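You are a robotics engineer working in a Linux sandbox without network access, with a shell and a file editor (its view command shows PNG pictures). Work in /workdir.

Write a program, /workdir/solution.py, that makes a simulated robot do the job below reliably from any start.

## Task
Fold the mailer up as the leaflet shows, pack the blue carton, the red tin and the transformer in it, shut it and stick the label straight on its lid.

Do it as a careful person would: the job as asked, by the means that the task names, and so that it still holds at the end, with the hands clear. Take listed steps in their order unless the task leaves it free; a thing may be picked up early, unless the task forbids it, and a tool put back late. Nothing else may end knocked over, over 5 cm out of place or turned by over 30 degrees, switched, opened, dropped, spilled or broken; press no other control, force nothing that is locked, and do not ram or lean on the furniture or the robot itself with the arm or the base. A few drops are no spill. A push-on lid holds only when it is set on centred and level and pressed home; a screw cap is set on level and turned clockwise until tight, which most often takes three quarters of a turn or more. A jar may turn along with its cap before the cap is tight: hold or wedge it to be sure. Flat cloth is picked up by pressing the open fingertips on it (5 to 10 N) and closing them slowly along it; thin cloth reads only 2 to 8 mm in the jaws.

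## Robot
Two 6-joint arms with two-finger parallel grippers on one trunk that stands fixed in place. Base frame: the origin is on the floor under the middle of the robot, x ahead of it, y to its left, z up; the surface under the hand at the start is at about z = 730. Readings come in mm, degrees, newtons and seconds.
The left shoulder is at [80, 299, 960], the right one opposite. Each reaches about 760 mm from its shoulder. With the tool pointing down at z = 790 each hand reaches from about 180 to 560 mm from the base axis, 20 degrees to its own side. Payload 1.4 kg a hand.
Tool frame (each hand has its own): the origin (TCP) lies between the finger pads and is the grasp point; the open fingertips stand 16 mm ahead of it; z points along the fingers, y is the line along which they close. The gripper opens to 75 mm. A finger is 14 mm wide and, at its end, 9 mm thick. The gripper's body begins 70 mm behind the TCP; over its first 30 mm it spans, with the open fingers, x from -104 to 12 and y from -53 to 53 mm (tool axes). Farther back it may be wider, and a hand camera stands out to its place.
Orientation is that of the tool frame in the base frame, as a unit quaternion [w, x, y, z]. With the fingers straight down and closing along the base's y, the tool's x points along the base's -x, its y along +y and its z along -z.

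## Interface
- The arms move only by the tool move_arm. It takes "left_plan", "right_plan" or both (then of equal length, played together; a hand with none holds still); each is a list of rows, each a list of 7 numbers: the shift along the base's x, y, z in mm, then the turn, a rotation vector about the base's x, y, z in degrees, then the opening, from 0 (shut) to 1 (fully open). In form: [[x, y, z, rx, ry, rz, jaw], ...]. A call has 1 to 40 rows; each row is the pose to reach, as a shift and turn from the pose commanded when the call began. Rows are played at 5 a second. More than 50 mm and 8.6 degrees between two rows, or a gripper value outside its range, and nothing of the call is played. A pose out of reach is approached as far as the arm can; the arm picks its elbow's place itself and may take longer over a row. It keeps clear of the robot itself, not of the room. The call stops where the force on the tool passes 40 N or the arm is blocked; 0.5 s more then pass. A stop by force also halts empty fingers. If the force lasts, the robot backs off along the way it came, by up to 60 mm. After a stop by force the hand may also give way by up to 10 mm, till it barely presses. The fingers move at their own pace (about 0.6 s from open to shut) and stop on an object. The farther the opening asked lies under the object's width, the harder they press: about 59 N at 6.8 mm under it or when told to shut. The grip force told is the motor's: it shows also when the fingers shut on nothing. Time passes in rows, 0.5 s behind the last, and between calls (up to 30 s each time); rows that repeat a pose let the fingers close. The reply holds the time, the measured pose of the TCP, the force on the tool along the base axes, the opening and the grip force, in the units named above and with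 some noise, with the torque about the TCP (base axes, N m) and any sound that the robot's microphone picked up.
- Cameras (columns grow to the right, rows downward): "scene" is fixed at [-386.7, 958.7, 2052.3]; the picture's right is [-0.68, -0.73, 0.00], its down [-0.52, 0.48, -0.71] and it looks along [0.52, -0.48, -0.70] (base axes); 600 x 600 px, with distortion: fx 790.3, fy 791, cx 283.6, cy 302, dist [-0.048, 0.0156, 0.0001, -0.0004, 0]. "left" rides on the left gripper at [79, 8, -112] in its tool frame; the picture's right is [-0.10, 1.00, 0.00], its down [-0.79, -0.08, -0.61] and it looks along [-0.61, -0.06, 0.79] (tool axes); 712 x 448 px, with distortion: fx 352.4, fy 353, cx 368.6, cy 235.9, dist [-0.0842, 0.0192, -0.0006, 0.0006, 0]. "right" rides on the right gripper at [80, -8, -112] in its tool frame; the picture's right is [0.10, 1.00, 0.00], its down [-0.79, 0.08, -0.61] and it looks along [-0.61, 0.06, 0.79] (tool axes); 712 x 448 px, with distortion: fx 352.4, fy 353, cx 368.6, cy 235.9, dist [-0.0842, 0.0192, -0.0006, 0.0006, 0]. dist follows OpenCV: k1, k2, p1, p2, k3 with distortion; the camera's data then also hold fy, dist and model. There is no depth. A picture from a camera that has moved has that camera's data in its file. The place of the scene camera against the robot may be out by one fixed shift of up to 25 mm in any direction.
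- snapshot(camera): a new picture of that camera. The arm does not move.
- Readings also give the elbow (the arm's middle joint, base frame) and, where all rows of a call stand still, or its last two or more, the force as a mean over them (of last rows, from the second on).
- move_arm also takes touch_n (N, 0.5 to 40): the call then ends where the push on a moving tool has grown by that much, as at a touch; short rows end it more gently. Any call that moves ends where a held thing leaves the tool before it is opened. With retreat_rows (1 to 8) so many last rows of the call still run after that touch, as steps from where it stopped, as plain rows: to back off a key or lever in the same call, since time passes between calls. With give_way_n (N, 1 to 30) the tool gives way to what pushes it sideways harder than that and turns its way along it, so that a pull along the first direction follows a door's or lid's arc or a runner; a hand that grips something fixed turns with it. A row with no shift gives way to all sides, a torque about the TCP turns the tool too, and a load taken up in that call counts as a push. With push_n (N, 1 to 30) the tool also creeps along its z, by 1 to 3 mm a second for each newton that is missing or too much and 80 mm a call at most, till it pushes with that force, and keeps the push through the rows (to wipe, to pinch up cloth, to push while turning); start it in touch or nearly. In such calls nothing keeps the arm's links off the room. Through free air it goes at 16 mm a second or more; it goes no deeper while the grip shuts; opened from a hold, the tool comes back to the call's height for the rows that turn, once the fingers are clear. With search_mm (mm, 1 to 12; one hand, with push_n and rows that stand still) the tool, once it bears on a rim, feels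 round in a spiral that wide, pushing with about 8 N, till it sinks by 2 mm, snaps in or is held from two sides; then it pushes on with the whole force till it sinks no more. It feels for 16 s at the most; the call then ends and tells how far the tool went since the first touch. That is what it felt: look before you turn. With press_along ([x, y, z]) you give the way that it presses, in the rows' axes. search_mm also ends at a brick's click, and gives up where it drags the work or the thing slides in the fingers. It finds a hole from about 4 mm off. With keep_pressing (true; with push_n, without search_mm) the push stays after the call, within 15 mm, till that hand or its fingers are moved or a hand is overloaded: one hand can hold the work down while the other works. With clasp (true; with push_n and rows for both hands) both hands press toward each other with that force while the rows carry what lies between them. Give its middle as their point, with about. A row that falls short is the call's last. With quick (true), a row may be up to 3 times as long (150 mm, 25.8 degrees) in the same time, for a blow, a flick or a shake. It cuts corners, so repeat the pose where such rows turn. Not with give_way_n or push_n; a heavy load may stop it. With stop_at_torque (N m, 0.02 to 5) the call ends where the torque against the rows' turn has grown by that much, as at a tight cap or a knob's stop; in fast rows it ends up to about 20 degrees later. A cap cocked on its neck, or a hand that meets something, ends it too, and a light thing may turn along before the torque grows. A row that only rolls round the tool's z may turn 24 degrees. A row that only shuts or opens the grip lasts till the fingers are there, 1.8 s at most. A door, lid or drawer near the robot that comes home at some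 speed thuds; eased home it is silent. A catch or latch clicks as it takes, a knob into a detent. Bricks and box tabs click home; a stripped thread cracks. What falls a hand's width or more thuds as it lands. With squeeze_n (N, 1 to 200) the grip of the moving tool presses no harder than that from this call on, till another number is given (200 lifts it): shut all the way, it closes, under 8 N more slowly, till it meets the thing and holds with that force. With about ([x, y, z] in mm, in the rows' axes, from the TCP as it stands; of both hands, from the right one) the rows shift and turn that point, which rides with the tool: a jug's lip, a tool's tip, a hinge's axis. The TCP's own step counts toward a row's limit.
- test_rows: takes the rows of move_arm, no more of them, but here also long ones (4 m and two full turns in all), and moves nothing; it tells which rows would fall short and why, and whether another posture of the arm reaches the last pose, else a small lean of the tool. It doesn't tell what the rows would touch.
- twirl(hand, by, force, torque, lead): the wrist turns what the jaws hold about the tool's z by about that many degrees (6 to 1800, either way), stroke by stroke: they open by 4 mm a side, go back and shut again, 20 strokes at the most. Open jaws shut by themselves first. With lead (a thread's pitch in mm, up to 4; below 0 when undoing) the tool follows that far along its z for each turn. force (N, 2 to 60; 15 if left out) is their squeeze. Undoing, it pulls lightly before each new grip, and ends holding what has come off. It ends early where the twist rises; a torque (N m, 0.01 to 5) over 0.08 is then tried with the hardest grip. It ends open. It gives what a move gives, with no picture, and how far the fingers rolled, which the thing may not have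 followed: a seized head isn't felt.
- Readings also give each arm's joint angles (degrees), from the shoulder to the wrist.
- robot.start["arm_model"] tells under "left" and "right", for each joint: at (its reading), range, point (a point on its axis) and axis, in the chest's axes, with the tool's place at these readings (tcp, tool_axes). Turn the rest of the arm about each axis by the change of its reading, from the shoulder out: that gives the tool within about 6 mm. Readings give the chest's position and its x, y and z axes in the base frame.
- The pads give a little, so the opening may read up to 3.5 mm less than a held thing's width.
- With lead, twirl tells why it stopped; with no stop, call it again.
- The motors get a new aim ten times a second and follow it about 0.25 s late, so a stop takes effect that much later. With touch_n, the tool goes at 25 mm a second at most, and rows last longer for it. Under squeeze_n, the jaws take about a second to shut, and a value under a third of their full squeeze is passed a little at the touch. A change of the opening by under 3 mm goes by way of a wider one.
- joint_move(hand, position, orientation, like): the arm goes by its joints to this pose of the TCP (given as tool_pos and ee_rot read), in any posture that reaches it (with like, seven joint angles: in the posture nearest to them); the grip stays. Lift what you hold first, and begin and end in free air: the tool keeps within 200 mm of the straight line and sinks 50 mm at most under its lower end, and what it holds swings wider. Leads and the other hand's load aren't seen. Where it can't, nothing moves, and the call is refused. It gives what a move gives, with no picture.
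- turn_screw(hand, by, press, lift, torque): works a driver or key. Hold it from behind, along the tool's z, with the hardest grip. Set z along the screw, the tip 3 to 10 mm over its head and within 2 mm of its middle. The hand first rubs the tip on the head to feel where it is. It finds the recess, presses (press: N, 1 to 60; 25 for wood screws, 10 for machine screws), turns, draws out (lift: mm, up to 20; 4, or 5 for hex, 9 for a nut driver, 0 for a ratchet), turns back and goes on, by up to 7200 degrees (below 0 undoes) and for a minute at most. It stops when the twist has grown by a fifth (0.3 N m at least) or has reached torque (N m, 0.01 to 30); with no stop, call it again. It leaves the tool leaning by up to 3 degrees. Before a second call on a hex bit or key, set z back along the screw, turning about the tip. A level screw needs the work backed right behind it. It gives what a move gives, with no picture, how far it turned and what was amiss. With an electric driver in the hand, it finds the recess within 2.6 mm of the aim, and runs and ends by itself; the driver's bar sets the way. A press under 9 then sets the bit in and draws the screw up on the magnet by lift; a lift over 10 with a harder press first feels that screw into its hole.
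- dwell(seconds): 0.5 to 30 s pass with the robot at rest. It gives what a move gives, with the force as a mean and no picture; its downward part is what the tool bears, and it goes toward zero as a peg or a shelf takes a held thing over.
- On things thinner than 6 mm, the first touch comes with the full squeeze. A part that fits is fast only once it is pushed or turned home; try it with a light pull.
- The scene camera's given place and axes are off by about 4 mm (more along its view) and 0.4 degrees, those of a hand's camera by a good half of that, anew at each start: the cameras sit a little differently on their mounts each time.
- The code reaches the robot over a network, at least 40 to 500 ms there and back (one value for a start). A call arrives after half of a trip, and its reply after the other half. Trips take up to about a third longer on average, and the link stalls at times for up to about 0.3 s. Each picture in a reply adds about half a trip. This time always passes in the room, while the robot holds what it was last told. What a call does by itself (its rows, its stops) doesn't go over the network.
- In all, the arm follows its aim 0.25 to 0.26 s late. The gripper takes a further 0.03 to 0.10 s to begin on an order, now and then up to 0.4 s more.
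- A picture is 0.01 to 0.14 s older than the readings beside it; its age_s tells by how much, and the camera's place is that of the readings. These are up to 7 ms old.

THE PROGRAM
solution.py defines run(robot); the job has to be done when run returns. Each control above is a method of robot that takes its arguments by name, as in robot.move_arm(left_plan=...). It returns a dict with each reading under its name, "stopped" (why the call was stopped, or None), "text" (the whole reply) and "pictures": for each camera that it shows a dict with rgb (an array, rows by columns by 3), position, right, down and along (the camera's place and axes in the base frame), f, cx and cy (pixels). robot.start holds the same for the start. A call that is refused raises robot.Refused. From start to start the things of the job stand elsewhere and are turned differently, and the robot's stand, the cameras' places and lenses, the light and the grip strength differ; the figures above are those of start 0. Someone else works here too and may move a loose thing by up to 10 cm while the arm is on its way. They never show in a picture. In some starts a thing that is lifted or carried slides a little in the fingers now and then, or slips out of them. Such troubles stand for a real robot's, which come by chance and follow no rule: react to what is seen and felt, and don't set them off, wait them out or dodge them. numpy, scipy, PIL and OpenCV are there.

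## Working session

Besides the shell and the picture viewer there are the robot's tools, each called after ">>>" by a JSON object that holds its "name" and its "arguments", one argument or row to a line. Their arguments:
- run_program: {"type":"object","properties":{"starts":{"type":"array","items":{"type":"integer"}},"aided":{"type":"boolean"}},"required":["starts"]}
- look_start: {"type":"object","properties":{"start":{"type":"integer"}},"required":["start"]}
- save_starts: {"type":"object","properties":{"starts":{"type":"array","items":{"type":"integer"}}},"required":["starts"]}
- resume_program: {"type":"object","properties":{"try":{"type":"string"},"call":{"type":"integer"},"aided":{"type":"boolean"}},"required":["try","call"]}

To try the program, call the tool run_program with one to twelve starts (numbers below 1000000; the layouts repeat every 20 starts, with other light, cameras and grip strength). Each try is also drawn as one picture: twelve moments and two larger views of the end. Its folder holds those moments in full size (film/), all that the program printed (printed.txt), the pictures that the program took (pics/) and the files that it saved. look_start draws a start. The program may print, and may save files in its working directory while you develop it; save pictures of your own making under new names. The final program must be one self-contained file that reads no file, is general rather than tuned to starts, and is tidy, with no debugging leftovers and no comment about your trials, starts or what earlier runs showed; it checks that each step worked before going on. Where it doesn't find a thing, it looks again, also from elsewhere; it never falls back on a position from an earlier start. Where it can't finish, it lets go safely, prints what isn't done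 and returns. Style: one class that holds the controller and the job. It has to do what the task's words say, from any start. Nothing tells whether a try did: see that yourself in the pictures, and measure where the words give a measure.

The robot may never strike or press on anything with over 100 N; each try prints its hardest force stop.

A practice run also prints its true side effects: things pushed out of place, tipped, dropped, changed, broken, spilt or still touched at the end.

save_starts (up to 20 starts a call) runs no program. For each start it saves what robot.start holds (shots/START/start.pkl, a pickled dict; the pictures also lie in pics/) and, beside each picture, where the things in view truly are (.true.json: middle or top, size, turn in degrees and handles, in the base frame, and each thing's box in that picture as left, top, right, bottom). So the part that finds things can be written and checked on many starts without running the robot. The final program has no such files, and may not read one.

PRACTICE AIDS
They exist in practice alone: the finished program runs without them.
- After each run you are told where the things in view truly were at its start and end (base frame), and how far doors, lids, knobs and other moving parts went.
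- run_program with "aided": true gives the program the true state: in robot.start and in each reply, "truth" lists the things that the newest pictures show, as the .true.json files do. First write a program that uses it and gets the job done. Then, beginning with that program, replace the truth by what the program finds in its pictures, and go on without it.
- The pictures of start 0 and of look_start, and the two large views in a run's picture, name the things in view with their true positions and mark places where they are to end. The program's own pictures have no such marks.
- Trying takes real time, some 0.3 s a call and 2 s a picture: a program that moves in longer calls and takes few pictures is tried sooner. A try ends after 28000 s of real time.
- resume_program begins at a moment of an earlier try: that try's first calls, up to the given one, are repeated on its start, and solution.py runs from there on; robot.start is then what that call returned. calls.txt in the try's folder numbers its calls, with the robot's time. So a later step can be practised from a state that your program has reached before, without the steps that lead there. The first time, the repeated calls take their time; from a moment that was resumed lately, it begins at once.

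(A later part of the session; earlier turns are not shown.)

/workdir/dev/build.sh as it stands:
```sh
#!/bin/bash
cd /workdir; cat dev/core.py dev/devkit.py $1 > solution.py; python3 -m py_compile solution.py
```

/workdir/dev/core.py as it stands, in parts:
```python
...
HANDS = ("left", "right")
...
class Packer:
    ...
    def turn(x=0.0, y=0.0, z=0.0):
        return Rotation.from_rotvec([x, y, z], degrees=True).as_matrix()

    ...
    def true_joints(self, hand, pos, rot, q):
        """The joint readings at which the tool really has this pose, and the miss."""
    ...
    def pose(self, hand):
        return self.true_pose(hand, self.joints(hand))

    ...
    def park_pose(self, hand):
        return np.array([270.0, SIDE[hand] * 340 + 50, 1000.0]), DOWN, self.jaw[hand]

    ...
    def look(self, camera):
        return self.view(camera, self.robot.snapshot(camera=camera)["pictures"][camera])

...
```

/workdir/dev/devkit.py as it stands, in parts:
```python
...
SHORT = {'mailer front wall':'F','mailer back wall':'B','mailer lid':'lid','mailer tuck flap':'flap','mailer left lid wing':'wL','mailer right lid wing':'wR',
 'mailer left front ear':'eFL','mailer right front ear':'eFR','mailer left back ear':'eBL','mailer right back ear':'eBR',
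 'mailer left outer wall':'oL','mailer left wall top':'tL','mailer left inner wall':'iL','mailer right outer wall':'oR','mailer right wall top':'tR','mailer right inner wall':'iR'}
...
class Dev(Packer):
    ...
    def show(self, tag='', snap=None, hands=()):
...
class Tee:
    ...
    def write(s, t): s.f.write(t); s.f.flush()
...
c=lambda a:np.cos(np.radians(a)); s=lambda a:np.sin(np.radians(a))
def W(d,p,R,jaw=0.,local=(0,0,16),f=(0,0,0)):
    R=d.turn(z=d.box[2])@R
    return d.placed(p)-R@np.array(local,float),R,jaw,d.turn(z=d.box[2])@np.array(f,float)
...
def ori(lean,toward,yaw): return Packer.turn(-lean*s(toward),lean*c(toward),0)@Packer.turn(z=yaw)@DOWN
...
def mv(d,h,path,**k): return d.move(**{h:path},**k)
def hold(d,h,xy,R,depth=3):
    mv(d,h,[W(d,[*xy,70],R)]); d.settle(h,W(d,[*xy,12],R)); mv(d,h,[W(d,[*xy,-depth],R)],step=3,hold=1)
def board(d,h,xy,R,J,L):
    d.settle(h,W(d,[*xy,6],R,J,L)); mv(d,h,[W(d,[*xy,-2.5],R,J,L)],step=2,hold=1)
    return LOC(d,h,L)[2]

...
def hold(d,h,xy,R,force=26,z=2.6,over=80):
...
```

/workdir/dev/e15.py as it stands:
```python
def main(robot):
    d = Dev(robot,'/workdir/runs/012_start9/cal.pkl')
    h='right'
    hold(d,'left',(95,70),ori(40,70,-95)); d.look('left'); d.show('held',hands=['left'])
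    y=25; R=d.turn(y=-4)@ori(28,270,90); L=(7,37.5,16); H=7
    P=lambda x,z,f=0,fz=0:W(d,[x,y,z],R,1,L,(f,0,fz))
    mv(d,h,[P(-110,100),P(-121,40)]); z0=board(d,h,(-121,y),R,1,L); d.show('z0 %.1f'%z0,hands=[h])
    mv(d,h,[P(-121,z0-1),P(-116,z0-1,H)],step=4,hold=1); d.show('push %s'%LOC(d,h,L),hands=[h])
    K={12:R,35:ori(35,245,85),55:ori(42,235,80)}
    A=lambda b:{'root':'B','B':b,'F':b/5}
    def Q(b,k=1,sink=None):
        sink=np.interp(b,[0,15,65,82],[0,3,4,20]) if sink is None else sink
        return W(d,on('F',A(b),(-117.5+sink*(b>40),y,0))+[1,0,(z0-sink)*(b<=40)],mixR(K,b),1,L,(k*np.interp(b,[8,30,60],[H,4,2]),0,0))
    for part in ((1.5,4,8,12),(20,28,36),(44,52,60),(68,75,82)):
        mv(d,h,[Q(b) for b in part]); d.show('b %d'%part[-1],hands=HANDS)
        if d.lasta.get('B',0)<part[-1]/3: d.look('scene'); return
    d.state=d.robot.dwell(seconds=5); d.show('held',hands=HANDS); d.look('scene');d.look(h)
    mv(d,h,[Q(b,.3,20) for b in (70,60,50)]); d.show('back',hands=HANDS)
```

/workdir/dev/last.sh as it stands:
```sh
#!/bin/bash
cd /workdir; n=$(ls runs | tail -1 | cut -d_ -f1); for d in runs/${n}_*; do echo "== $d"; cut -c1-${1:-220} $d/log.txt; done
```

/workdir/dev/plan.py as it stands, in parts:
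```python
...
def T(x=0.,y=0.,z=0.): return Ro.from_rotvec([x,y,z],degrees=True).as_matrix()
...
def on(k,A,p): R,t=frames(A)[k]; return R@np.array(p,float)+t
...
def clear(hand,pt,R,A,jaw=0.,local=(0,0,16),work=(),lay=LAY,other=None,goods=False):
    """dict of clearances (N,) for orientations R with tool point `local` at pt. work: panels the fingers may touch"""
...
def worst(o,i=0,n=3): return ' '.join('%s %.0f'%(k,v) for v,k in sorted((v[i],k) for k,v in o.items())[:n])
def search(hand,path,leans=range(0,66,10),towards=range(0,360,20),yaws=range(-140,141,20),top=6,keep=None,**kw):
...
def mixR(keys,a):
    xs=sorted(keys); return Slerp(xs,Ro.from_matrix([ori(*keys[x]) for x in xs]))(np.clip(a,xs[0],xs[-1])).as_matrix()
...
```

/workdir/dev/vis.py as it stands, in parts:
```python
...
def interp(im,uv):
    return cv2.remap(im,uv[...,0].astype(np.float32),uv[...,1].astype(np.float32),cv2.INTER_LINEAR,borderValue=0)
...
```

>>> {"name": "resume_program", "arguments": {
  "try": "012_start9",
  "call": 41,
  "aided": true
}}

```text
start 9: the program ran to its end; ended at 73 s after 8 calls; force stops 0; side effects: spares box front is still touched; spares box back is still touched; picture: runs/036_start9/film.png
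truly, at the start (base frame, mm): mailer middle [324.0, 65.0, 742.0], turned -90.0 degrees; blue carton middle [545.0, 303.0, 752.0], turned 91.0 degrees; mailer inside top [328.0, 65.0, 744.0], turned -90.0 degrees; red tin middle [370.0, 329.0, 751.0], turned -144.0 degrees; transformer middle [545.0, 369.0, 752.0], turned 177.0 degrees; label middle [492.0, -210.0, 816.0], turned -90.0 degrees; mailer right front ear middle [237.0, -51.0, 742.0], turned to -0.0 degrees (shut 90.0, open 0.0); mailer right outer wall middle [324.0, -58.0, 742.0], turned to 0.0 degrees (shut 90.0, open 0.0); mailer right wall top middle [324.0, -90.0, 742.0], turned to -0.0 degrees (shut 90.0, open 0.0); mailer right inner wall middle [324.0, -122.0, 742.0], turned to -0.0 degrees (shut 90.0, open 0.0); mailer left inner wall middle [324.0, 252.0, 742.0], turned to -0.0 degrees (shut 90.0, open 0.0); mailer front wall middle [236.0, 65.0, 742.0], turned to 0.0 degrees (shut 90.0, open 0.0); mailer left wall top middle [324.0, 220.0, 742.0], turned to -0.0 degrees (shut 90.0, open 0.0); mailer right back ear middle [411.0, -51.0, 742.0], turned to 0.0 degrees (shut 90.0, open 0.0); mailer left outer wall middle [324.0, 187.0, 742.0], turned to 0.0 degrees (shut 90.0, open 0.0); packing board middle [394.0, 65.0, 735.0], turned -90.0 degrees
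truly, at the end (base frame, mm): mailer middle [325.0, 64.0, 753.0], turned -90.0 degrees; blue carton middle [545.0, 303.0, 752.0], turned 91.0 degrees; mailer inside top [329.0, 64.0, 754.0], turned -90.0 degrees; red tin middle [370.0, 329.0, 751.0], turned -144.0 degrees; transformer middle [545.0, 369.0, 752.0], turned 177.0 degrees; label middle [492.0, -210.0, 816.0], turned -90.0 degrees; mailer front wall middle [239.0, 64.0, 770.0], turned to 3.2 degrees (shut 90.0, open 0.0); mailer left back ear middle [411.0, 180.0, 743.0], turned to 0.6 degrees (shut 90.0, open 0.0); mailer back wall middle [413.0, 64.0, 742.0], turned to 10.1 degrees (shut 90.0, open 0.0); packing board middle [394.0, 65.0, 735.0], turned -90.0 degrees; mailer left lid wing middle [500.0, 168.0, 743.0], turned to 0.6 degrees (shut 90.0, open 0.0); mailer left front ear middle [240.0, 180.0, 770.0], turned to -0.0 degrees (shut 90.0, open 0.0); mailer left outer wall middle [325.0, 187.0, 754.0], turned to 1.5 degrees (shut 90.0, open 0.0); mailer lid middle [499.0, 65.0, 743.0], turned to 0.1 degrees (shut 90.0, open 0.0); mailer left wall top middle [325.0, 219.0, 754.0], turned to -0.0 degrees (shut 90.0, open 0.0); mailer left inner wall middle [325.0, 251.0, 755.0], turned to -0.0 degrees (shut 90.0, open 0.0)
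truly, parts that move: mailer right front ear turns from 90 (shut) to 0 (open) degrees: -0 at the start, -0 to -0 on the way, -0 at the end; mailer right outer wall turns from 90 (shut) to 0 (open) degrees: 0 at the start, 0 to 0 on the way, 0 at the end; mailer right wall top turns from 90 (shut) to 0 (open) degrees: -0 at the start, -0 to -0 on the way, -0 at the end; mailer right inner wall turns from 90 (shut) to 0 (open) degrees: -0 at the start, -0 to -0 on the way, -0 at the end; mailer left inner wall turns from 90 (shut) to 0 (open) degrees: -0 at the start, -0 to -0 on the way, -0 at the end; mailer front wall turns from 90 (shut) to 0 (open) degrees: 0 at the start, 0 to 3.2 on the way, 3.2 at the end; mailer left wall top turns from 90 (shut) to 0 (open) degrees: -0 at the start, -0 to -0 on the way, -0 at the end; mailer right back ear turns from 90 (shut) to 0 (open) degrees: 0 at the start, 0 to 0 on the way, 0 at the end
```

```bash
cd /workdir; dev/last.sh
```

```text
== runs/036_start9
  hold [91.4 73.2 -4.4] [-0.4, 3.1, 28.6]
held #43 M(324,65,743) y0 t0  l err[ 3.5 -3.1  1. ] F[-0.4  3.1 28.6]
z0 0.2 #46  r err[ 0.2 -0.1 -2.6] F[ 1.5 -0.5  5.5]
push [-112.3   24.5    1.1] #47  r err[-3.7  0.8 -2.3] F[-6.9 -2.2  2.2]
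b 12 #48 M(325,64,753) y0 t10 F=3.2 B=10.1 oL=1.5 l err[ 3.2 -2.8  0.8] F[ 1.5  2.4 29.2] r err[-3.8  0.6  1.1] F[-5.8  0.4 -2.2]
real 17 s
```

```bash
cd /workdir; cat >> dev/devkit.py <<'E'
LONG={v:k for k,v in SHORT.items()}
def ang(d,k): return d.lasta.get(LONG[k],0)
E
python3 - <<'E'
s=open('/workdir/dev/e15.py').read()
s=s.replace("d.lasta.get('B',0)","ang(d,'B')")
s+='''    # pinch
    def G(b,f,jaw,n=0,depth=20,dx=0):
        A={'root':'B','B':b,'F':f}
        p=on('F',A,(-117.5+depth,y,1.3+n)) if b else on('F',{'F':f},(-117.5+depth,y,1.3+n))
        return W(d,p+[dx,0,0],d.turn(y=b+f-90)@ori(32,270,90),jaw,(0,0,16))
    d.look(h); d.look('scene')
'''
open('/workdir/dev/e15.py','w').write(s)
E
dev/build.sh dev/e15.py
```

```text
(no output)
```

>>> {"name": "resume_program", "arguments": {
  "try": "012_start9",
  "call": 41,
  "aided": true
}}

```text
start 9: the program ran to its end; ended at 77 s after 12 calls; force stops 0; side effects: spares box back is still touched; picture: runs/037_start9/film.png
truly, at the start (base frame, mm): mailer middle [324.0, 65.0, 742.0], turned -90.0 degrees; blue carton middle [545.0, 303.0, 752.0], turned 91.0 degrees; mailer inside top [328.0, 65.0, 744.0], turned -90.0 degrees; red tin middle [370.0, 329.0, 751.0], turned -144.0 degrees; transformer middle [545.0, 369.0, 752.0], turned 177.0 degrees; label middle [492.0, -210.0, 816.0], turned -90.0 degrees; mailer right front ear middle [237.0, -51.0, 742.0], turned to -0.0 degrees (shut 90.0, open 0.0); mailer right outer wall middle [324.0, -58.0, 742.0], turned to 0.0 degrees (shut 90.0, open 0.0); mailer right wall top middle [324.0, -90.0, 742.0], turned to -0.0 degrees (shut 90.0, open 0.0); mailer right inner wall middle [324.0, -122.0, 742.0], turned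 to -0.0 degrees (shut 90.0, open 0.0); mailer left inner wall middle [324.0, 252.0, 742.0], turned to -0.0 degrees (shut 90.0, open 0.0); mailer front wall middle [236.0, 65.0, 742.0], turned to 0.0 degrees (shut 90.0, open 0.0); mailer left wall top middle [324.0, 220.0, 742.0], turned to -0.0 degrees (shut 90.0, open 0.0); mailer right back ear middle [411.0, -51.0, 742.0], turned to 0.0 degrees (shut 90.0, open 0.0); mailer left outer wall middle [324.0, 187.0, 742.0], turned to 0.0 degrees (shut 90.0, open 0.0); packing board middle [394.0, 65.0, 735.0], turned -90.0 degrees
truly, at the end (base frame, mm): mailer middle [324.0, 64.0, 744.0], turned -90.0 degrees; blue carton middle [545.0, 303.0, 752.0], turned 91.0 degrees; mailer inside top [328.0, 64.0, 745.0], turned -90.0 degrees; red tin middle [370.0, 329.0, 751.0], turned -144.0 degrees; transformer middle [545.0, 369.0, 752.0], turned 177.0 degrees; label middle [492.0, -210.0, 816.0], turned -90.0 degrees; mailer left back ear middle [411.0, 180.0, 743.0], turned to 0.6 degrees (shut 90.0, open 0.0); mailer back wall middle [412.0, 64.0, 742.0], turned to 1.4 degrees (shut 90.0, open 0.0); packing board middle [394.0, 65.0, 735.0], turned -90.0 degrees; mailer left lid wing middle [500.0, 168.0, 743.0], turned to 0.6 degrees (shut 90.0, open 0.0); mailer left outer wall middle [324.0, 187.0, 744.0], turned to 0.2 degrees (shut 90.0, open 0.0); mailer lid middle [499.0, 64.0, 743.0], turned to 0.2 degrees (shut 90.0, open 0.0); mailer left wall top middle [324.0, 219.0, 744.0], turned to -0.0 degrees (shut 90.0, open 0.0); mailer front wall middle [237.0, 64.0, 746.0], turned to 0.4 degrees (shut 90.0, open 0.0); mailer left inner wall middle [324.0, 251.0, 744.0], turned to -0.0 degrees (shut 90.0, open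 0.0); mailer left front ear middle [237.0, 180.0, 746.0], turned to -0.0 degrees (shut 90.0, open 0.0)
truly, parts that move: mailer right front ear turns from 90 (shut) to 0 (open) degrees: -0 at the start, -0 to -0 on the way, -0 at the end; mailer right outer wall turns from 90 (shut) to 0 (open) degrees: 0 at the start, 0 to 0 on the way, 0 at the end; mailer right wall top turns from 90 (shut) to 0 (open) degrees: -0 at the start, -0 to -0 on the way, -0 at the end; mailer right inner wall turns from 90 (shut) to 0 (open) degrees: -0 at the start, -0 to -0 on the way, -0 at the end; mailer left inner wall turns from 90 (shut) to 0 (open) degrees: -0 at the start, -0 to -0 on the way, -0 at the end; mailer front wall turns from 90 (shut) to 0 (open) degrees: 0 at the start, 0 to 3.2 on the way, 0.4 at the end; mailer left wall top turns from 90 (shut) to 0 (open) degrees: -0 at the start, -0 to -0 on the way, -0 at the end; mailer right back ear turns from 90 (shut) to 0 (open) degrees: 0 at the start, 0 to 0 on the way, 0 at the end
```

```bash
cd /workdir; dev/last.sh; cat dev/mont.py; ls runs/037_start9/pics
```

```text
== runs/037_start9
  hold [91.4 73.2 -4.4] [-0.4, 3.1, 28.6]
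held #43 M(324,65,743) y0 t0  l err[ 3.5 -3.1  1. ] F[-0.4  3.1 28.6]
z0 0.3 #49  r err[-0.1  0.3 -2.6] F[0.5 0.2 6.2]
push [-112.1   24.     0.9] #50  r err[-3.9  1.2 -2.1] F[-7.1 -2.7  1.2]
b 12 #51 M(325,64,753) y0 t10 F=3.2 B=10.3 oL=1.5 l err[ 3.2 -2.7  0.8] F[ 1.5  2.4 28.6] r err[-3.4  1.4  0.5] F[-5.4 -0.7 -0.6]
b 36 #52 M(324,64,744) y0 t1 F=0.4 B=1.4 oL=0.2 l err[ 3.2 -2.6  0.7] F[ 0.7  2.2 29.4] r err[-8.5  0.9 -2.2] F[-1.   0.4 -1.5]
real 21 s
import sys,cv2,numpy as np
# usage: mont.py out cols scale files...
out,cols,sc=sys.argv[1],int(sys.argv[2]),float(sys.argv[3])
ims=[]
for f in sys.argv[4:]:
    im=cv2.imread(f); im=cv2.resize(im,None,fx=sc,fy=sc,interpolation=cv2.INTER_CUBIC if sc>1 else cv2.INTER_AREA)
    cv2.putText(im,f.split('/')[-1][:-4],(3,14),0,0.5,(0,255,255),1); ims.append(im)
H=max(i.shape[0] for i in ims);W=max(i.shape[1] for i in ims)
rows=(len(ims)+cols-1)//cols
g=np.zeros((rows*H,cols*W,3),np.uint8)
for k,i in enumerate(ims): g[k//cols*H:k//cols*H+i.shape[0],k%cols*W:k%cols*W+i.shape[1]]=i
cv2.imwrite(out,g)
054_left.json
054_left.png
066_scene.json
066_scene.png
```

```bash
cd /workdir; cat > dev/e15.py <<'E'
def main(robot):
    d = Dev(robot,'/workdir/runs/012_start9/cal.pkl')
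    h='right'
    hold(d,'left',(95,70),ori(40,70,-95)); d.look('left'); d.show('held',hands=['left'])
    y=25; R=d.turn(y=-4)@ori(28,270,90); L=(7,37.5,16); H=7
    P=lambda x,z,f=0,fz=0:W(d,[x,y,z],R,1,L,(f,0,fz))
    mv(d,h,[P(-110,100),P(-121,40)]); z0=board(d,h,(-121,y),R,1,L); d.show('z0 %.1f'%z0,hands=[h])
    K={25:R,60:ori(42,235,80)}
    A=lambda b:{'root':'B','B':b,'F':b/4}
    def Q(b,k=1,sink=0):
        return W(d,on('F',A(b),(-117.5+sink,y,0))+[1,0,z0-2],mixR(K,b),1,L,(k*np.interp(b,[20,45,65],[H,5,2]),0,0))
    mv(d,h,[P(-121,z0-1),P(-116,z0-1,H),P(-116,z0-1,H)]+[Q(b) for b in (2,5,10,16)],step=10); d.show('first',hands=[h])
    mv(d,h,[Q(8),P(-119,4),P(-123,2),P(-123,z0-2.5)],hold=1); d.show('down',hands=[h])
    mv(d,h,[P(-121,z0-1),P(-116,z0-1,H),Q(2)],step=10)
    for part in ((5,10,16,24),(32,40,48),(56,64),(70,76,82)):
        mv(d,h,[Q(b,1,max(0,b-62)) for b in part]); d.show('b %d'%part[-1],hands=HANDS)
        if ang(d,'B')<part[-1]/3: d.look('scene'); return
    d.state=d.robot.dwell(seconds=5); d.show('held',hands=HANDS); d.look('scene');d.look(h)
    mv(d,h,[Q(b,.3,20) for b in (70,60,50)]); d.show('back',hands=HANDS)
    d.look(h); d.look('scene')
E
dev/build.sh dev/e15.py
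```

```text
(no output)
```

>>> {"name": "resume_program", "arguments": {
  "try": "012_start9",
  "call": 41,
  "aided": true
}}

```text
start 9: the program ran to its end; ended at 89 s after 18 calls; force stops 0; side effects: spares box front is still touched; spares box back is still touched; picture: runs/038_start9/film.png
truly, at the start (base frame, mm): mailer middle [324.0, 65.0, 742.0], turned -90.0 degrees; blue carton middle [545.0, 303.0, 752.0], turned 91.0 degrees; mailer inside top [328.0, 65.0, 744.0], turned -90.0 degrees; red tin middle [370.0, 329.0, 751.0], turned -144.0 degrees; transformer middle [545.0, 369.0, 752.0], turned 177.0 degrees; label middle [492.0, -210.0, 816.0], turned -90.0 degrees; mailer right front ear middle [237.0, -51.0, 742.0], turned to -0.0 degrees (shut 90.0, open 0.0); mailer right outer wall middle [324.0, -58.0, 742.0], turned to 0.0 degrees (shut 90.0, open 0.0); mailer right wall top middle [324.0, -90.0, 742.0], turned to -0.0 degrees (shut 90.0, open 0.0); mailer right inner wall middle [324.0, -122.0, 742.0], turned to -0.0 degrees (shut 90.0, open 0.0); mailer left inner wall middle [324.0, 252.0, 742.0], turned to -0.0 degrees (shut 90.0, open 0.0); mailer front wall middle [236.0, 65.0, 742.0], turned to 0.0 degrees (shut 90.0, open 0.0); mailer left wall top middle [324.0, 220.0, 742.0], turned to -0.0 degrees (shut 90.0, open 0.0); mailer right back ear middle [411.0, -51.0, 742.0], turned to 0.0 degrees (shut 90.0, open 0.0); mailer left outer wall middle [324.0, 187.0, 742.0], turned to 0.0 degrees (shut 90.0, open 0.0); packing board middle [394.0, 65.0, 735.0], turned -90.0 degrees
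truly, at the end (base frame, mm): mailer middle [351.0, 63.0, 791.0], turned -89.0 degrees; blue carton middle [545.0, 303.0, 752.0], turned 91.0 degrees; mailer inside top [355.0, 63.0, 789.0], turned -89.0 degrees; red tin middle [370.0, 329.0, 751.0], turned -144.0 degrees; transformer middle [545.0, 369.0, 752.0], turned 177.0 degrees; label middle [492.0, -210.0, 816.0], turned -90.0 degrees; mailer front wall middle [302.0, 62.0, 864.0], turned to 4.1 degrees (shut 90.0, open 0.0); mailer left back ear middle [412.0, 179.0, 743.0], turned to -0.6 degrees (shut 90.0, open 0.0); mailer back wall middle [414.0, 63.0, 743.0], turned to 54.4 degrees (shut 90.0, open 0.0); packing board middle [394.0, 65.0, 735.0], turned -90.0 degrees; mailer left outer wall middle [351.0, 185.0, 792.0], turned to 3.4 degrees (shut 90.0, open 0.0); mailer left lid wing middle [501.0, 167.0, 743.0], turned to 0.7 degrees (shut 90.0, open 0.0); mailer left front ear middle [302.0, 178.0, 863.0], turned to -0.0 degrees (shut 90.0, open 0.0); mailer left wall top middle [353.0, 217.0, 793.0], turned to -0.0 degrees (shut 90.0, open 0.0); mailer lid middle [501.0, 64.0, 743.0], turned to 0.6 degrees (shut 90.0, open 0.0); mailer left inner wall middle [354.0, 249.0, 795.0], turned to -0.0 degrees (shut 90.0, open 0.0)
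truly, parts that move: mailer right front ear turns from 90 (shut) to 0 (open) degrees: -0 at the start, -0 to -0 on the way, -0 at the end; mailer right outer wall turns from 90 (shut) to 0 (open) degrees: 0 at the start, 0 to 0 on the way, 0 at the end; mailer right wall top turns from 90 (shut) to 0 (open) degrees: -0 at the start, -0 to -0 on the way, -0 at the end; mailer right inner wall turns from 90 (shut) to 0 (open) degrees: -0 at the start, -0 to -0 on the way, -0 at the end; mailer left inner wall turns from 90 (shut) to 0 (open) degrees: -0 at the start, -0 to -0 on the way, -0 at the end; mailer front wall turns from 90 (shut) to 0 (open) degrees: 0 at the start, 0 to 7 on the way, 4.1 at the end; mailer left wall top turns from 90 (shut) to 0 (open) degrees: -0 at the start, -0 to -0 on the way, -0 at the end; mailer right back ear turns from 90 (shut) to 0 (open) degrees: 0 at the start, 0 to 0 on the way, 0 at the end
```

```bash
cd /workdir; cat > dev/pics.sh <<'E'
#!/bin/bash
# montage of the last k pictures of the last run
cd /workdir; d=runs/$(ls runs | tail -1); python3 dev/mont.py pics/m.png ${2:-2} ${3:-0.8} $(ls $d/pics/*.png | tail -${1:-4})
E
chmod +x dev/pics.sh; dev/last.sh; dev/pics.sh
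```

```text
== runs/038_start9
  hold [91.4 73.2 -4.4] [-0.4, 3.1, 28.6]
held #43 M(324,65,743) y0 t0  l err[ 3.5 -3.1  1. ] F[-0.4  3.1 28.6]
z0 0.0 #46  r err[ 0.3  0.2 -2.6] F[ 0.  -4.   7.3]
first #47 M(326,64,757) y0 t14 F=4.7 B=14.2 oL=1.9 r err[-3.5  1.2  0.9] F[-4.4  0.2 -1.5]
down #48 M(324,64,743) y0 t0 F=1 B=-0 eBL=0.7 oL=0.8 r err[-0.3  0.2 -2.5] F[ 0.3 -2.8  5.4]
b 24 #50 M(330,64,766) y0 t23 F=5.7 B=23.1 wL=0.7 oL=2.9 l err[ 3.1 -2.6  0.5] F[ 0.7  1.9 29.1] r err[-4.   1.2  0.4] F[-4.2  0.8 -1.6]
b 48 #51 M(347,63,788) y1 t50 B=49.8 eBL=-0.2 oL=4.1 l err[ 2.8 -2.4  0.5] F[ 1.5  2.8 30. ] r err[-2.9  3.7 -0.2] F[0.1 2.3 0.3]
b 64 #52 M(359,63,797) y1 t64 F=7 B=64 eBL=-1.8 l err[ 3.2 -2.4  0.3] F[ 0.7  1.8 30.2] r err[4.6 2.1 2.1] F[-5.  -3.8 -0.7]
b 82 #53 M(379,63,803) y1 t85 F=5.9 B=84 lid=0.7 eBL=-3.9 l err[ 3.6 -2.5  0. ] F[ 0.4  2.8 30.9] r err[ 0.5 -0.9 -1.6] F[-5.2 -3.5 -0.2]
held #54 M(380,62,803) y1 t85  l err[ 3.1 -2.2  0.1] F[ 0.8  2.6 28.6] r err[ 0.6 -0.8 -1.6] F[-2.1  0.2  1.8]
back #57 M(351,63,791) y1 t55 F=4.1 B=54.5 eBL=-0.6 l err[ 2.2 -2.   0.2] F[ 0.7  2.3 29. ] r err[-2.6 -1.1 -0.4] F[-0.8  0.  -0.9]
real 39 s
```

```bash
cd /workdir; cat > dev/e16.py <<'E'
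def main(robot):
    d = Dev(robot,'/workdir/runs/038_start9/s57.pkl')
    h='right'; y=25
    def G(b,f,jaw,depth=22,dz=0):
        p=on('F',{'root':'B','B':b,'F':f},(-117.5+depth,y,0))
        return W(d,p+[0,0,dz],d.turn(y=b+f-90)@ori(32,270,90),jaw,(0,max(1.3,37.5*jaw),16))
    mv(d,h,[G(52,3,1),G(52,3,.6),G(52,3,.25)]); mv(d,h,[G(52,3,0)],hold=3,squeeze_n=40); d.show('pinched w%.1f'%d.state[h+'_width'],hands=[h])
    p,R=d.pose('left'); mv(d,'left',[(p,R,0),(p-30*R[:,2],R,0),(p-100*R[:,2]+[0,40,20],R,0)]); d.show('off',hands=[h])
    for part in (((45,12),(35,28),(25,45)),((15,63),(6,80),(0,90)),((0,100),(0,112))):
        mv(d,h,[G(b,f,0) for b,f in part]); d.show('%s'%(part[-1],),hands=[h])
    mv(d,h,[G(0,90,0),G(0,70,0),G(0,62,.3),G(0,62,.3,-15),G(0,62,1,-30)]); d.show('released',hands=[h]); d.look(h)
    hold(d,'left',(15,15),ori(28,85,0),side=(-4,0)); d.show('held',hands=['left'])
    y=-30
    K={60:ori(30,270,90),140:ori(30,255,90)}
    def Q(a,k=1,up=0):
        J=np.interp(a,[60,110],[1,.3]); N=k*np.interp(a,[55,90,140],[1,5,8]); t=max(0,a-100)*1.3
        return W(d,on('F',{'F':a},(-59-np.interp(a,[60,100],[58.5,50]),y,0))+[0,0,up-np.interp(a,[60,85,100],[10,2,0])],mixR(K,a),J,(0,37.5*J,13),(N*c(t),0,-N*s(t)))
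    mv(d,h,[Q(50,0,50),Q(50,0)])
    for a1 in (80,110,125,140):
        mv(d,h,[Q(a) for a in range(a1-(20 if a1<111 else 10),a1+1,5)]); d.show('F %d'%a1,hands=HANDS)
    d.state=d.robot.dwell(seconds=5); d.show('held',hands=HANDS); d.look('scene');d.look(h)
    mv(d,h,[Q(a,(a-80)/60) for a in (130,120,110,100,90,80)]); d.show('F',hands=[h])
    mv(d,h,[Q(70,0),Q(70,0,60)]); d.show('end',snap='scene'); d.show('end')
E
dev/build.sh dev/e16.py
```

```text
(no output)
```

>>> {"name": "resume_program", "arguments": {
  "try": "038_start9",
  "call": 57,
  "aided": true
}}

```text
start 9: the program ran to its end; ended at 102 s after 7 calls; force stops 0; side effects: spares box front is still touched; picture: runs/039_start9/film.png
truly, at the start (base frame, mm): mailer middle [324.0, 65.0, 742.0], turned -90.0 degrees; blue carton middle [545.0, 303.0, 752.0], turned 91.0 degrees; mailer inside top [328.0, 65.0, 744.0], turned -90.0 degrees; red tin middle [370.0, 329.0, 751.0], turned -144.0 degrees; transformer middle [545.0, 369.0, 752.0], turned 177.0 degrees; label middle [492.0, -210.0, 816.0], turned -90.0 degrees; mailer right front ear middle [237.0, -51.0, 742.0], turned to -0.0 degrees (shut 90.0, open 0.0); mailer right outer wall middle [324.0, -58.0, 742.0], turned to 0.0 degrees (shut 90.0, open 0.0); mailer right wall top middle [324.0, -90.0, 742.0], turned to -0.0 degrees (shut 90.0, open 0.0); mailer right inner wall middle [324.0, -122.0, 742.0], turned to -0.0 degrees (shut 90.0, open 0.0); mailer left inner wall middle [324.0, 252.0, 742.0], turned to -0.0 degrees (shut 90.0, open 0.0); mailer front wall middle [236.0, 65.0, 742.0], turned to 0.0 degrees (shut 90.0, open 0.0); mailer left wall top middle [324.0, 220.0, 742.0], turned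 to -0.0 degrees (shut 90.0, open 0.0); mailer right back ear middle [411.0, -51.0, 742.0], turned to 0.0 degrees (shut 90.0, open 0.0); mailer left outer wall middle [324.0, 187.0, 742.0], turned to 0.0 degrees (shut 90.0, open 0.0); packing board middle [394.0, 65.0, 735.0], turned -90.0 degrees
truly, at the end (base frame, mm): mailer middle [327.0, 65.0, 743.0], turned -90.0 degrees; blue carton middle [545.0, 303.0, 752.0], turned 91.0 degrees; mailer inside top [331.0, 65.0, 744.0], turned -90.0 degrees; red tin middle [370.0, 329.0, 751.0], turned -144.0 degrees; transformer middle [545.0, 369.0, 752.0], turned 177.0 degrees; label middle [492.0, -210.0, 816.0], turned -90.0 degrees; mailer front wall middle [252.0, 65.0, 767.0], turned to 55.8 degrees (shut 90.0, open 0.0); mailer left lid wing middle [475.0, 169.0, 817.0], turned to 0.6 degrees (shut 90.0, open 0.0); mailer left front ear middle [252.0, 181.0, 766.0], turned to -0.0 degrees (shut 90.0, open 0.0); mailer left back ear middle [407.0, 181.0, 760.0], turned to -0.0 degrees (shut 90.0, open 0.0); mailer right front ear middle [252.0, -51.0, 766.0], turned to -0.0 degrees (shut 90.0, open 0.0); mailer left outer wall middle [326.0, 187.0, 743.0], turned to 0.6 degrees (shut 90.0, open 0.0); mailer left inner wall middle [326.0, 251.0, 744.0], turned to -0.0 degrees (shut 90.0, open 0.0); mailer left wall top middle [326.0, 220.0, 743.0], turned to -0.0 degrees (shut 90.0, open 0.0); packing board middle [394.0, 65.0, 735.0], turned -90.0 degrees; mailer back wall middle [408.0, 65.0, 761.0], turned to 39.9 degrees (shut 90.0, open 0.0)
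truly, parts that move: mailer right front ear turns from 90 (shut) to 0 (open) degrees: -0 at the start, -0 to -0 on the way, -0 at the end; mailer right outer wall turns from 90 (shut) to 0 (open) degrees: 0 at the start, 0 to 1.1 on the way, 1.1 at the end; mailer right wall top turns from 90 (shut) to 0 (open) degrees: -0 at the start, -0 to -0 on the way, -0 at the end; mailer right inner wall turns from 90 (shut) to 0 (open) degrees: -0 at the start, -0 to -0 on the way, -0 at the end; mailer left inner wall turns from 90 (shut) to 0 (open) degrees: -0 at the start, -0 to -0 on the way, -0 at the end; mailer front wall turns from 90 (shut) to 0 (open) degrees: 0 at the start, 0 to 109.6 on the way, 55.8 at the end; mailer left wall top turns from 90 (shut) to 0 (open) degrees: -0 at the start, -0 to -0 on the way, -0 at the end; mailer right back ear turns from 90 (shut) to 0 (open) degrees: 0 at the start, 0 to 0 on the way, 0 at the end
```

```bash
cd /workdir; dev/last.sh; dev/pics.sh
```

```text
== runs/039_start9
pinched w2.4 #59 M(348,63,789) y0 t51 B=51 r err[ 1.2 -0.2  1.2] F[ 0.2  0.1 -0.2]
off #60 oL=0.6 oR=1.1 r err[ 0.7 -0.2  0.7] F[0.6 0.  0.7]
(25, 45) #61 M(334,64,771) y0 t28 F=38.5 r err[-3.6 -1.9 -4.9] F[-3.2 -1.3  3.2]
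(0, 90) #62 M(327,65,744) y0 t1 F=87 B=40 r err[-1.9 -2.  -2.5] F[-3.3 -2.9  2.2]
(0, 112) #63 M(327,65,743) y0 t0 F=110 r err[-3.5 -1.9 -1.5] F[-2.9 -2.7  2. ]
   ! 102.1 right SHORT: row 9 (row 9: the arm would meet the robot's body; short by 2.0 mm and 4.0 degrees)
ABORT #64 F=55.8 l err[-0.3 -0.2  0.3] F[ 0.3  1.  -1.8] r err[ 3.5  1.1 62. ] F[ 0.8  1.5 -0.4]
Traceback (most recent call last):
  File "solution.py", line 491, in run
    try: main(robot)
  File "solution.py", line 608, in main
    mv(d,h,[G(0,90,0),G(0,70,0),G(0,62,.3),G(0,62,.3,-15),G(0,62,1,-30)]); d.show('released',hands=[h]); d.look(h)
  File "solution.py", line 503, in mv
    def mv(d,h,path,**k): return d.move(**{h:path},**k)
  File "solution.py", line 171, in move
    if not self.play(rows[:40], **options):
  File "solution.py", line 582, in play2
    ok=_play(self,rows,**o)
  File "solution.py", line 460, in play
    if not ok and getattr(self,'strict',True) and 'touch_n' not in o: self.show('ABORT', hands=HANDS); raise RuntimeError('stop')
RuntimeError: stop

real 21 sls: cannot access 'runs/039_start9/pics/*.png': No such file or directory
Traceback (most recent call last):
  File "/workdir/dev/mont.py", line 8, in <module>
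    H=max(i.shape[0] for i in ims);W=max(i.shape[1] for i in ims)
ValueError: max() iterable argument is empty
```

```bash
cd /workdir
cat > dev/p8.py <<'E'
from plan import *
print('F pinch')
for y in (25,-25):
  for sig in (48,52,56,60):
    out=[]
    for b,f in ((50,0),(25,45),(0,80),(0,125),(0,138)):
        A={'root':'B','B':b,'F':f} if b else {'B':40,'F':f}
        R=T(y=b+f-90)@ori(sig,270,90); p=on('F',A,(-117.5+18,y,1.3))
        o=clear('right',p,R,A,jaw=.04,work={'F':0}); o.pop('F'); o.pop('eFR')
        out.append(worst(o,n=2 if f>120 else 1))
    print(y,sig,out)
print('B pinch')
for sig,ss,y in ((47,36,-127),(50,34,-125),(53,34,-122),(57,36,-115)):
    out=[]
    for B,a,jaw in ((40,62,1),(40,70,1),(70,70,.04),(100,100,.04),(135,135,.04),(143,143,.04)):
        A={'B':B,'F':85}; R=T(y=90-a)@ori(sig,270,90); p=on('eBR',A,(59+ss,y,1.3))+(jaw>.5)*np.array([10,0,3])
        o=clear('right',p,R,A,jaw=jaw)
        if jaw<.5: o.pop('eBR'); o.pop('wR')
        out.append(worst(o,n=2))
    print(sig,out)
E
cd dev; python3 p8.py
```

```text
F pinch
25 48 ['shelf 26', 'shelf 19', 'shelf 18', 'joint 25 oR 38', 'joint -32 lid 2']
25 52 ['shelf 26', 'shelf 19', 'shelf 18', 'oR 28 tR 29', 'lid 8 joint 13']
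25 56 ['shelf 26', 'shelf 19', 'shelf 18', 'oR 19 tR 20', 'oR 11 tR 13']
25 60 ['oR 15', 'oR 15', 'oR 15', 'oR 9 tR 10', 'oR 4 tR 5']
-25 48 ['shelf 26', 'shelf 19', 'shelf 18', 'iR 38 floor 39', 'wR -8 lid -5']
-25 52 ['shelf 26', 'shelf 19', 'shelf 18', 'iR 28 board 31', 'wR -5 lid 5']
-25 56 ['joint 24', 'shelf 19', 'shelf 18', 'iR 19 board 21', 'wR 0 iR 11']
-25 60 ['tR 19', 'iR 19', 'iR 16', 'iR 9 board 12', 'iR 4 board 6']
B pinch
47 ['joint -32 feeder -7', 'joint -32 feeder -3', 'feeder 6 joint 20', 'lid 38 B 40', 'joint 12 shelf 15', 'joint -18 shelf -15']
50 ['joint -32 feeder -6', 'joint -7 feeder -6', 'feeder 3 joint 27', 'B 38 board 40', 'joint 7 shelf 10', 'joint -21 shelf -20']
53 ['joint -32 feeder -6', 'feeder -6 wR 1', 'feeder 3 board 29', 'board 31 B 36', 'joint 4 shelf 8', 'shelf -23 joint -23']
57 ['joint -32 feeder -3', 'feeder -3 wR 2', 'feeder 5 board 20', 'board 22 B 29', 'joint -1 shelf 5', 'joint -26 shelf -21']
```

```bash
cd /workdir; cat > dev/p8.py <<'E'
from plan import *
for B in (125,135):
  for hp in ((-35,30,5),(-35,55,5),(-20,55,5),(-35,75,5)):
    print(B,hp); search('left',[(hp,{'B':b,'F':80}) for b in (40,B-15,B)],leans=range(30,71,5),towards=range(60,161,10),yaws=range(-130,131,20),top=2,goods=True)
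E
cd dev; python3 p8.py
```

```text
125 (-35, 30, 5)
   (40, 150, -90) shelf -5 flap -3 F -2
   (45, 140, -90) shelf -7 joint -7 flap -5
125 (-35, 55, 5)
   (45, 130, -90) joint -3 flap -2 F -1
   (45, 110, -110) F -4 eFL -3 wL -3
125 (-20, 55, 5)
   (40, 140, 90) eFL -4 joint -3 F -1
   (45, 130, -110) F -5 eFL -4 flap -3
125 (-35, 75, 5)
   (40, 140, 90) eFL -2 shelf 1 F 1
   (45, 130, -90) flap -2 joint -2 eFL -1
135 (-35, 30, 5)
   (50, 120, -110) flap -12 shelf -11 lid -11
   (45, 150, -70) lid -12 flap -12 joint -4
135 (-35, 55, 5)
   (45, 140, 90) board -8 shelf -7 joint -6
   (35, 120, 70) wL -8 flap -8 eFL -1
135 (-20, 55, 5)
   (45, 120, -110) flap -8 lid -7 eFL -7
   (45, 150, 90) wL -9 eFL -8 joint -7
135 (-35, 75, 5)
   (40, 90, 110) iL -4 wL -4 board -2
   (65, 110, -10) iL -6 wL -4 eFL -4
```

```bash
cd /workdir; cat > dev/p8.py <<'E'
from plan import *
for yaw in (-90,90):
 for sig,ss,y in ((35,34,132),(42,34,130),(48,34,126),(54,34,121)) if yaw<0 else ((25,36,110),(35,36,110),(42,36,110)):
    out=[]
    for B,a,jaw in ((40,72,1),(40,80,1),(80,80,.04),(125,125,.04),(135,135,.04),(143,143,.04)):
        A={'B':B,'F':85}; R=T(y=90-a)@ori(sig,90,yaw); p=on('eBL',A,(59+ss,y,1.3))+(jaw>.5)*np.array([10,0,3])
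        o=clear('left',p,R,A,jaw=jaw,goods=True)
        if jaw<.5: o.pop('eBL'); 
        out.append(worst(o,n=2))
    print(yaw,sig,out)
E
cd dev; python3 p8.py
```

```text
-90 35 ['joint -32 wL -5', 'wL 1 goods 21', 'wL -11 lid 16', 'wL -11 joint 11', 'wL -11 joint 5', 'joint -26 wL -11']
-90 42 ['joint -12 wL -3', 'wL 1 joint 18', 'wL -7 joint 17', 'wL -7 joint -3', 'wL -7 joint -7', 'joint -26 wL -7']
-90 48 ['joint -5 wL 2', 'wL 2 joint 12', 'wL 1 joint 10', 'joint -16 wL 1', 'joint -22 wL 1', 'joint -28 shelf -7']
-90 54 ['joint -8 wL 3', 'wL 3 goods 5', 'joint 3 wL 4', 'joint -31 wL 4', 'joint -41 goods 0', 'joint -50 shelf -10']
90 25 ['joint -4 wL 4', 'wL 6 goods 19', 'flap -6 wL 2', 'flap -6 wL 2', 'flap -6 wL 2', 'joint -15 eFL -10']
90 35 ['goods -1 joint 6', 'goods 6 wL 13', 'wL 11 lid 19', 'goods 1 wL 11', 'board -1 goods 1', 'board -11 goods -7']
90 42 ['goods -13 joint 6', 'goods -6 board 14', 'goods 9 wL 22', 'goods -12 board -2', 'board -12 goods -10', 'board -21 goods -17']
```

```bash
cd /workdir; cat > dev/e16.py <<'E'
def main(robot):
    d = Dev(robot,'/workdir/runs/038_start9/s57.pkl')
    h='right'; y=25
    def G(b,f,jaw,depth=20,out=0):
        p=on('F',{'root':'B','B':b,'F':f},(-117.5+depth-out*.7,y-out*.7,0))
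        return W(d,p,d.turn(y=b+f-90)@ori(52,270,90),jaw,(0,max(1.3,37.5*jaw),16))
    mv(d,h,[G(52,3,1),G(52,3,.6),G(52,3,.25)]); mv(d,h,[G(52,3,0)],hold=3); d.show('pinched w%.1f'%d.state[h+'_width'],hands=[h])
    p,R=d.pose('left'); mv(d,'left',[(p,R,0),(p-30*R[:,2],R,0),(p-100*R[:,2]+[0,40,40],R,0)]); d.show('off',hands=[h])
    for part in (((45,12),(35,28),(25,45),(15,63),(6,80),(0,90)),((0,100),(0,112),(0,124),(0,135))):
        mv(d,h,[G(b,f,0) for b,f in part]); d.show('%s'%(part[-1],),hands=[h])
    d.state=d.robot.dwell(seconds=8); d.show('held',hands=[h]); d.look('scene')
    mv(d,h,[G(0,f,0) for f in (124,112,100,90,84)]+[G(0,82,.1),G(0,80,.2),G(0,80,.2),G(0,80,.2,out=50),G(0,85,.2,out=110)]); d.show('released',hands=[h])
    mv(d,h,[d.park_pose(h)]); d.show('F',snap='scene')
    h='left'
    def E(B,a,jaw,out=0,ss=36,dx=0):
        p=on('eBL',{'B':B},(59+ss,108+out,1.3))
        return W(d,p+[dx,0,0],d.turn(y=90-a)@ori(32,90,90),jaw,(0,0,16))
    mv(d,h,[(E(40,80,1,60)[0]+[0,0,50],*E(40,80,1,60)[1:]),E(45,72,.8,60),E(45,72,.8,0)],hold=1); d.show('straddle',hands=[h]); d.look(h); d.look('scene')
    mv(d,h,[E(45,72,.5),E(45,72,.3),E(50,72,.2),E(56,72,.14),E(62,72,.1),E(68,72,.06),E(72,72,0)],hold=3); d.show('pinched w%.1f'%d.state[h+'_width'],hands=[h])
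    for part in ((80,90,100),(110,120,130)):
        mv(d,h,[E(a,a,0) for a in part]); d.show('%s'%(part[-1],),hands=[h])
    d.state=d.robot.dwell(seconds=8); d.show('held',hands=[h]); d.look('scene')
    mv(d,h,[E(a,a,0) for a in (120,110,100,90,80)]+[E(78,78,.2),E(78,78,.4),E(78,78,.4,70)]); d.show('released',hands=[h])
    mv(d,h,[d.park_pose(h)]); d.show('B',snap='scene'); d.show('end')
E
dev/build.sh dev/e16.py
```

```text
(no output)
```

>>> {"name": "resume_program", "arguments": {
  "try": "038_start9",
  "call": 57,
  "aided": true
}}

```text
start 9: the program ran to its end; ended at 128 s after 15 calls; force stops 1, the hardest at 41 N; side effects: spares box left inner is still touched; picture: runs/040_start9/film.png
truly, at the start (base frame, mm): mailer middle [324.0, 65.0, 742.0], turned -90.0 degrees; blue carton middle [545.0, 303.0, 752.0], turned 91.0 degrees; mailer inside top [328.0, 65.0, 744.0], turned -90.0 degrees; red tin middle [370.0, 329.0, 751.0], turned -144.0 degrees; transformer middle [545.0, 369.0, 752.0], turned 177.0 degrees; label middle [492.0, -210.0, 816.0], turned -90.0 degrees; mailer right front ear middle [237.0, -51.0, 742.0], turned to -0.0 degrees (shut 90.0, open 0.0); mailer right outer wall middle [324.0, -58.0, 742.0], turned to 0.0 degrees (shut 90.0, open 0.0); mailer right wall top middle [324.0, -90.0, 742.0], turned to -0.0 degrees (shut 90.0, open 0.0); mailer right inner wall middle [324.0, -122.0, 742.0], turned to -0.0 degrees (shut 90.0, open 0.0); mailer left inner wall middle [324.0, 252.0, 742.0], turned to -0.0 degrees (shut 90.0, open 0.0); mailer front wall middle [236.0, 65.0, 742.0], turned to 0.0 degrees (shut 90.0, open 0.0); mailer left wall top middle [324.0, 220.0, 742.0], turned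 to -0.0 degrees (shut 90.0, open 0.0); mailer right back ear middle [411.0, -51.0, 742.0], turned to 0.0 degrees (shut 90.0, open 0.0); mailer left outer wall middle [324.0, 187.0, 742.0], turned to 0.0 degrees (shut 90.0, open 0.0); packing board middle [394.0, 65.0, 735.0], turned -90.0 degrees
truly, at the end (base frame, mm): mailer middle [327.0, 62.0, 743.0], turned -90.0 degrees; blue carton middle [545.0, 303.0, 752.0], turned 91.0 degrees; mailer inside top [331.0, 62.0, 744.0], turned -90.0 degrees; transformer middle [545.0, 369.0, 752.0], turned 177.0 degrees; label middle [492.0, -210.0, 816.0], turned -90.0 degrees; mailer left wall top middle [327.0, 217.0, 743.0], turned to -0.9 degrees (shut 90.0, open 0.0); mailer left inner wall middle [327.0, 249.0, 742.0], turned to 0.9 degrees (shut 90.0, open 0.0); mailer left front ear middle [262.0, 178.0, 770.0], turned to -0.1 degrees (shut 90.0, open 0.0); mailer left outer wall middle [327.0, 185.0, 743.0], turned to 0.0 degrees (shut 90.0, open 0.0); mailer left back ear middle [407.0, 178.0, 760.0], turned to -0.1 degrees (shut 90.0, open 0.0); mailer front wall middle [262.0, 62.0, 771.0], turned to 77.8 degrees (shut 90.0, open 0.0); packing board middle [394.0, 65.0, 735.0], turned -90.0 degrees; mailer left lid wing middle [476.0, 165.0, 817.0], turned to 0.6 degrees (shut 90.0, open 0.0); mailer back wall middle [408.0, 62.0, 761.0], turned to 39.4 degrees (shut 90.0, open 0.0); mailer lid middle [475.0, 62.0, 816.0], turned to -0.0 degrees (shut 90.0, open 0.0); mailer right front ear middle [261.0, -54.0, 769.0], turned to -1.5 degrees (shut 90.0, open 0.0)
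truly, parts that move: mailer right front ear turns from 90 (shut) to 0 (open) degrees: -0 at the start, -6.4 to -0 on the way, -1.5 at the end; mailer right outer wall turns from 90 (shut) to 0 (open) degrees: 0 at the start, 0 to 1.1 on the way, 0.5 at the end; mailer right wall top turns from 90 (shut) to 0 (open) degrees: -0 at the start, -0 to -0 on the way, -0 at the end; mailer right inner wall turns from 90 (shut) to 0 (open) degrees: -0 at the start, -0 to -0 on the way, -0 at the end; mailer left inner wall turns from 90 (shut) to 0 (open) degrees: -0 at the start, -0 to 0.9 on the way, 0.9 at the end; mailer front wall turns from 90 (shut) to 0 (open) degrees: 0 at the start, 0 to 132.2 on the way, 77.8 at the end; mailer left wall top turns from 90 (shut) to 0 (open) degrees: -0 at the start, -0.9 to -0 on the way, -0.9 at the end; mailer right back ear turns from 90 (shut) to 0 (open) degrees: 0 at the start, 0 to 0.8 on the way, 0.8 at the end
```

```bash
cd /workdir; dev/last.sh; dev/pics.sh 6 3 0.7
```

```text
== runs/040_start9
pinched w2.3 #59 M(348,63,789) y0 t52 B=51.2 r err[0.6 0.  0.7] F[-0.9 -1.1  0.7]
off #60 M(349,63,789) y0 t51 eFR=-5.6 oL=0.6 oR=1.1 r err[ 0.3 -0.2  0.3] F[ 0.  -0.8  1.1]
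(0, 90) #61 M(327,65,744) y0 t1 F=87 B=39.9 eFR=-6.4 r err[-3.1 -2.3 -2.9] F[-2.8 -1.6  2.8]
(0, 135) #62 M(328,66,743) y0 t0 F=132 r err[-5.6 -3.2 -2.4] F[-0.1 -1.4  3.2]
held #63  r err[-5.6 -3.1 -2.1] F[0.  0.1 3. ]
released #65 M(326,63,742) y0 t0 F=77.8 eFR=-1.5 eBR=0.8 r err[-2.2  0.5  0.1] F[ 0.3 -0.1 -1.5]
F #67 lid=-0
straddle #68  l err[105.  -48.4  -3.1] F[-2.  -0.3  0.2]
pinched w0.0 #71  l err[104.1 -47.5  -2.6] F[1.2 1.3 0. ]
   ! 128.3 stops so far: 1, the hardest at 41 N | stopped in row 6 (left hand): the force on the tool passed its limit at 41 N (the readings are from after the stop); the commanded pose is now the measured one
ABORT #72 M(327,62,743) y0 t0 tL=-0.9 iL=0.9 l err[ 89.6 -46.8  28.4] F[-1.2  1.4  5. ] r err[-1.4 -1.  -0.2] F[-0.3 -1.  -0.6]
Traceback (most recent call last):
  File "solution.py", line 491, in run
    try: main(robot)
  File "solution.py", line 618, in main
    mv(d,h,[E(a,a,0) for a in part]); d.show('%s'%(part[-1],),hands=[h])
  File "solution.py", line 503, in mv
    def mv(d,h,path,**k): return d.move(**{h:path},**k)
  File "solution.py", line 171, in move
    if not self.play(rows[:40], **options):
  File "solution.py", line 582, in play2
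    ok=_play(self,rows,**o)
  File "solution.py", line 460, in play
    if not ok and getattr(self,'strict',True) and 'touch_n' not in o: self.show('ABORT', hands=HANDS); raise RuntimeError('stop')
RuntimeError: stop

real 61 s
```

```bash
cd /workdir; cat > dev/offl.py <<'E'
# offline access to a saved dev state
import sys,pickle; sys.path.insert(0,'/workdir/dev')
exec(open('/workdir/dev/core.py').read()); exec(open('/workdir/dev/devkit.py').read())
def load(p):
    d=Dev.__new__(Dev); d.load(p); return d
E
python3 - <<'E'
exec(open('/workdir/dev/offl.py').read())
d=load('runs/040_start9/s68.pkl'); h='left'
print(d.error[h][:6],np.degrees(d.model[h]['range']).T,np.degrees(d.model[h]['at']))
def E(B,a,jaw,out=0,ss=36,dx=0):
    p=on('eBL',{'B':B},(59+ss,108+out,1.3))
    return W(d,p+[dx,0,0],d.turn(y=90-a)@ori(32,90,90),jaw,(0,0,16))
for e in (E(40,80,1,60),E(45,72,1,60),E(45,72,1,0),E(90,90,0),E(130,130,0)):
    q,m=d.true_joints(h,e[0],e[1],d.model[h]['at']); print(np.degrees(q),m)
E
tail -12 runs/040_start9/calls.txt | cut -c1-150
```

```text
[-0.3  0.1  0.7 -3.1 -1.8 -3.9] [[-148.  -88.    2.  -88.    2. -118.]
 [ 173.  118.  175.   88.  178.  118.]] [-9.1 12.4 95.9 71.8 90.4 -9.3]
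[-9.2 49.7 95.6 53.2 61.7 82.3] 0.0022851520865985156
[-8.8 54.6 87.  64.3 62.8 83.2] 0.004907592341720082
[-0.3 52.3 91.1 57.9 59.7 92.5] 6.160821517622667e-05
[ -0.5  35.5 118.3  29.5  59.4  92.3] 6.329612494744199e-05
[ -1.1  35.  156.5 -48.3  58.3  92.5] 0.00502532638296558
61 97.3 s move_arm
62 99.5 s move_arm
63 108.2 s dwell
64 108.3 s snapshot
65 112.2 s move_arm
66 116.0 s move_arm
67 116.1 s snapshot
68 123.3 s move_arm
69 123.4 s snapshot
70 123.6 s snapshot
71 126.4 s move_arm
72 128.3 s move_arm
```

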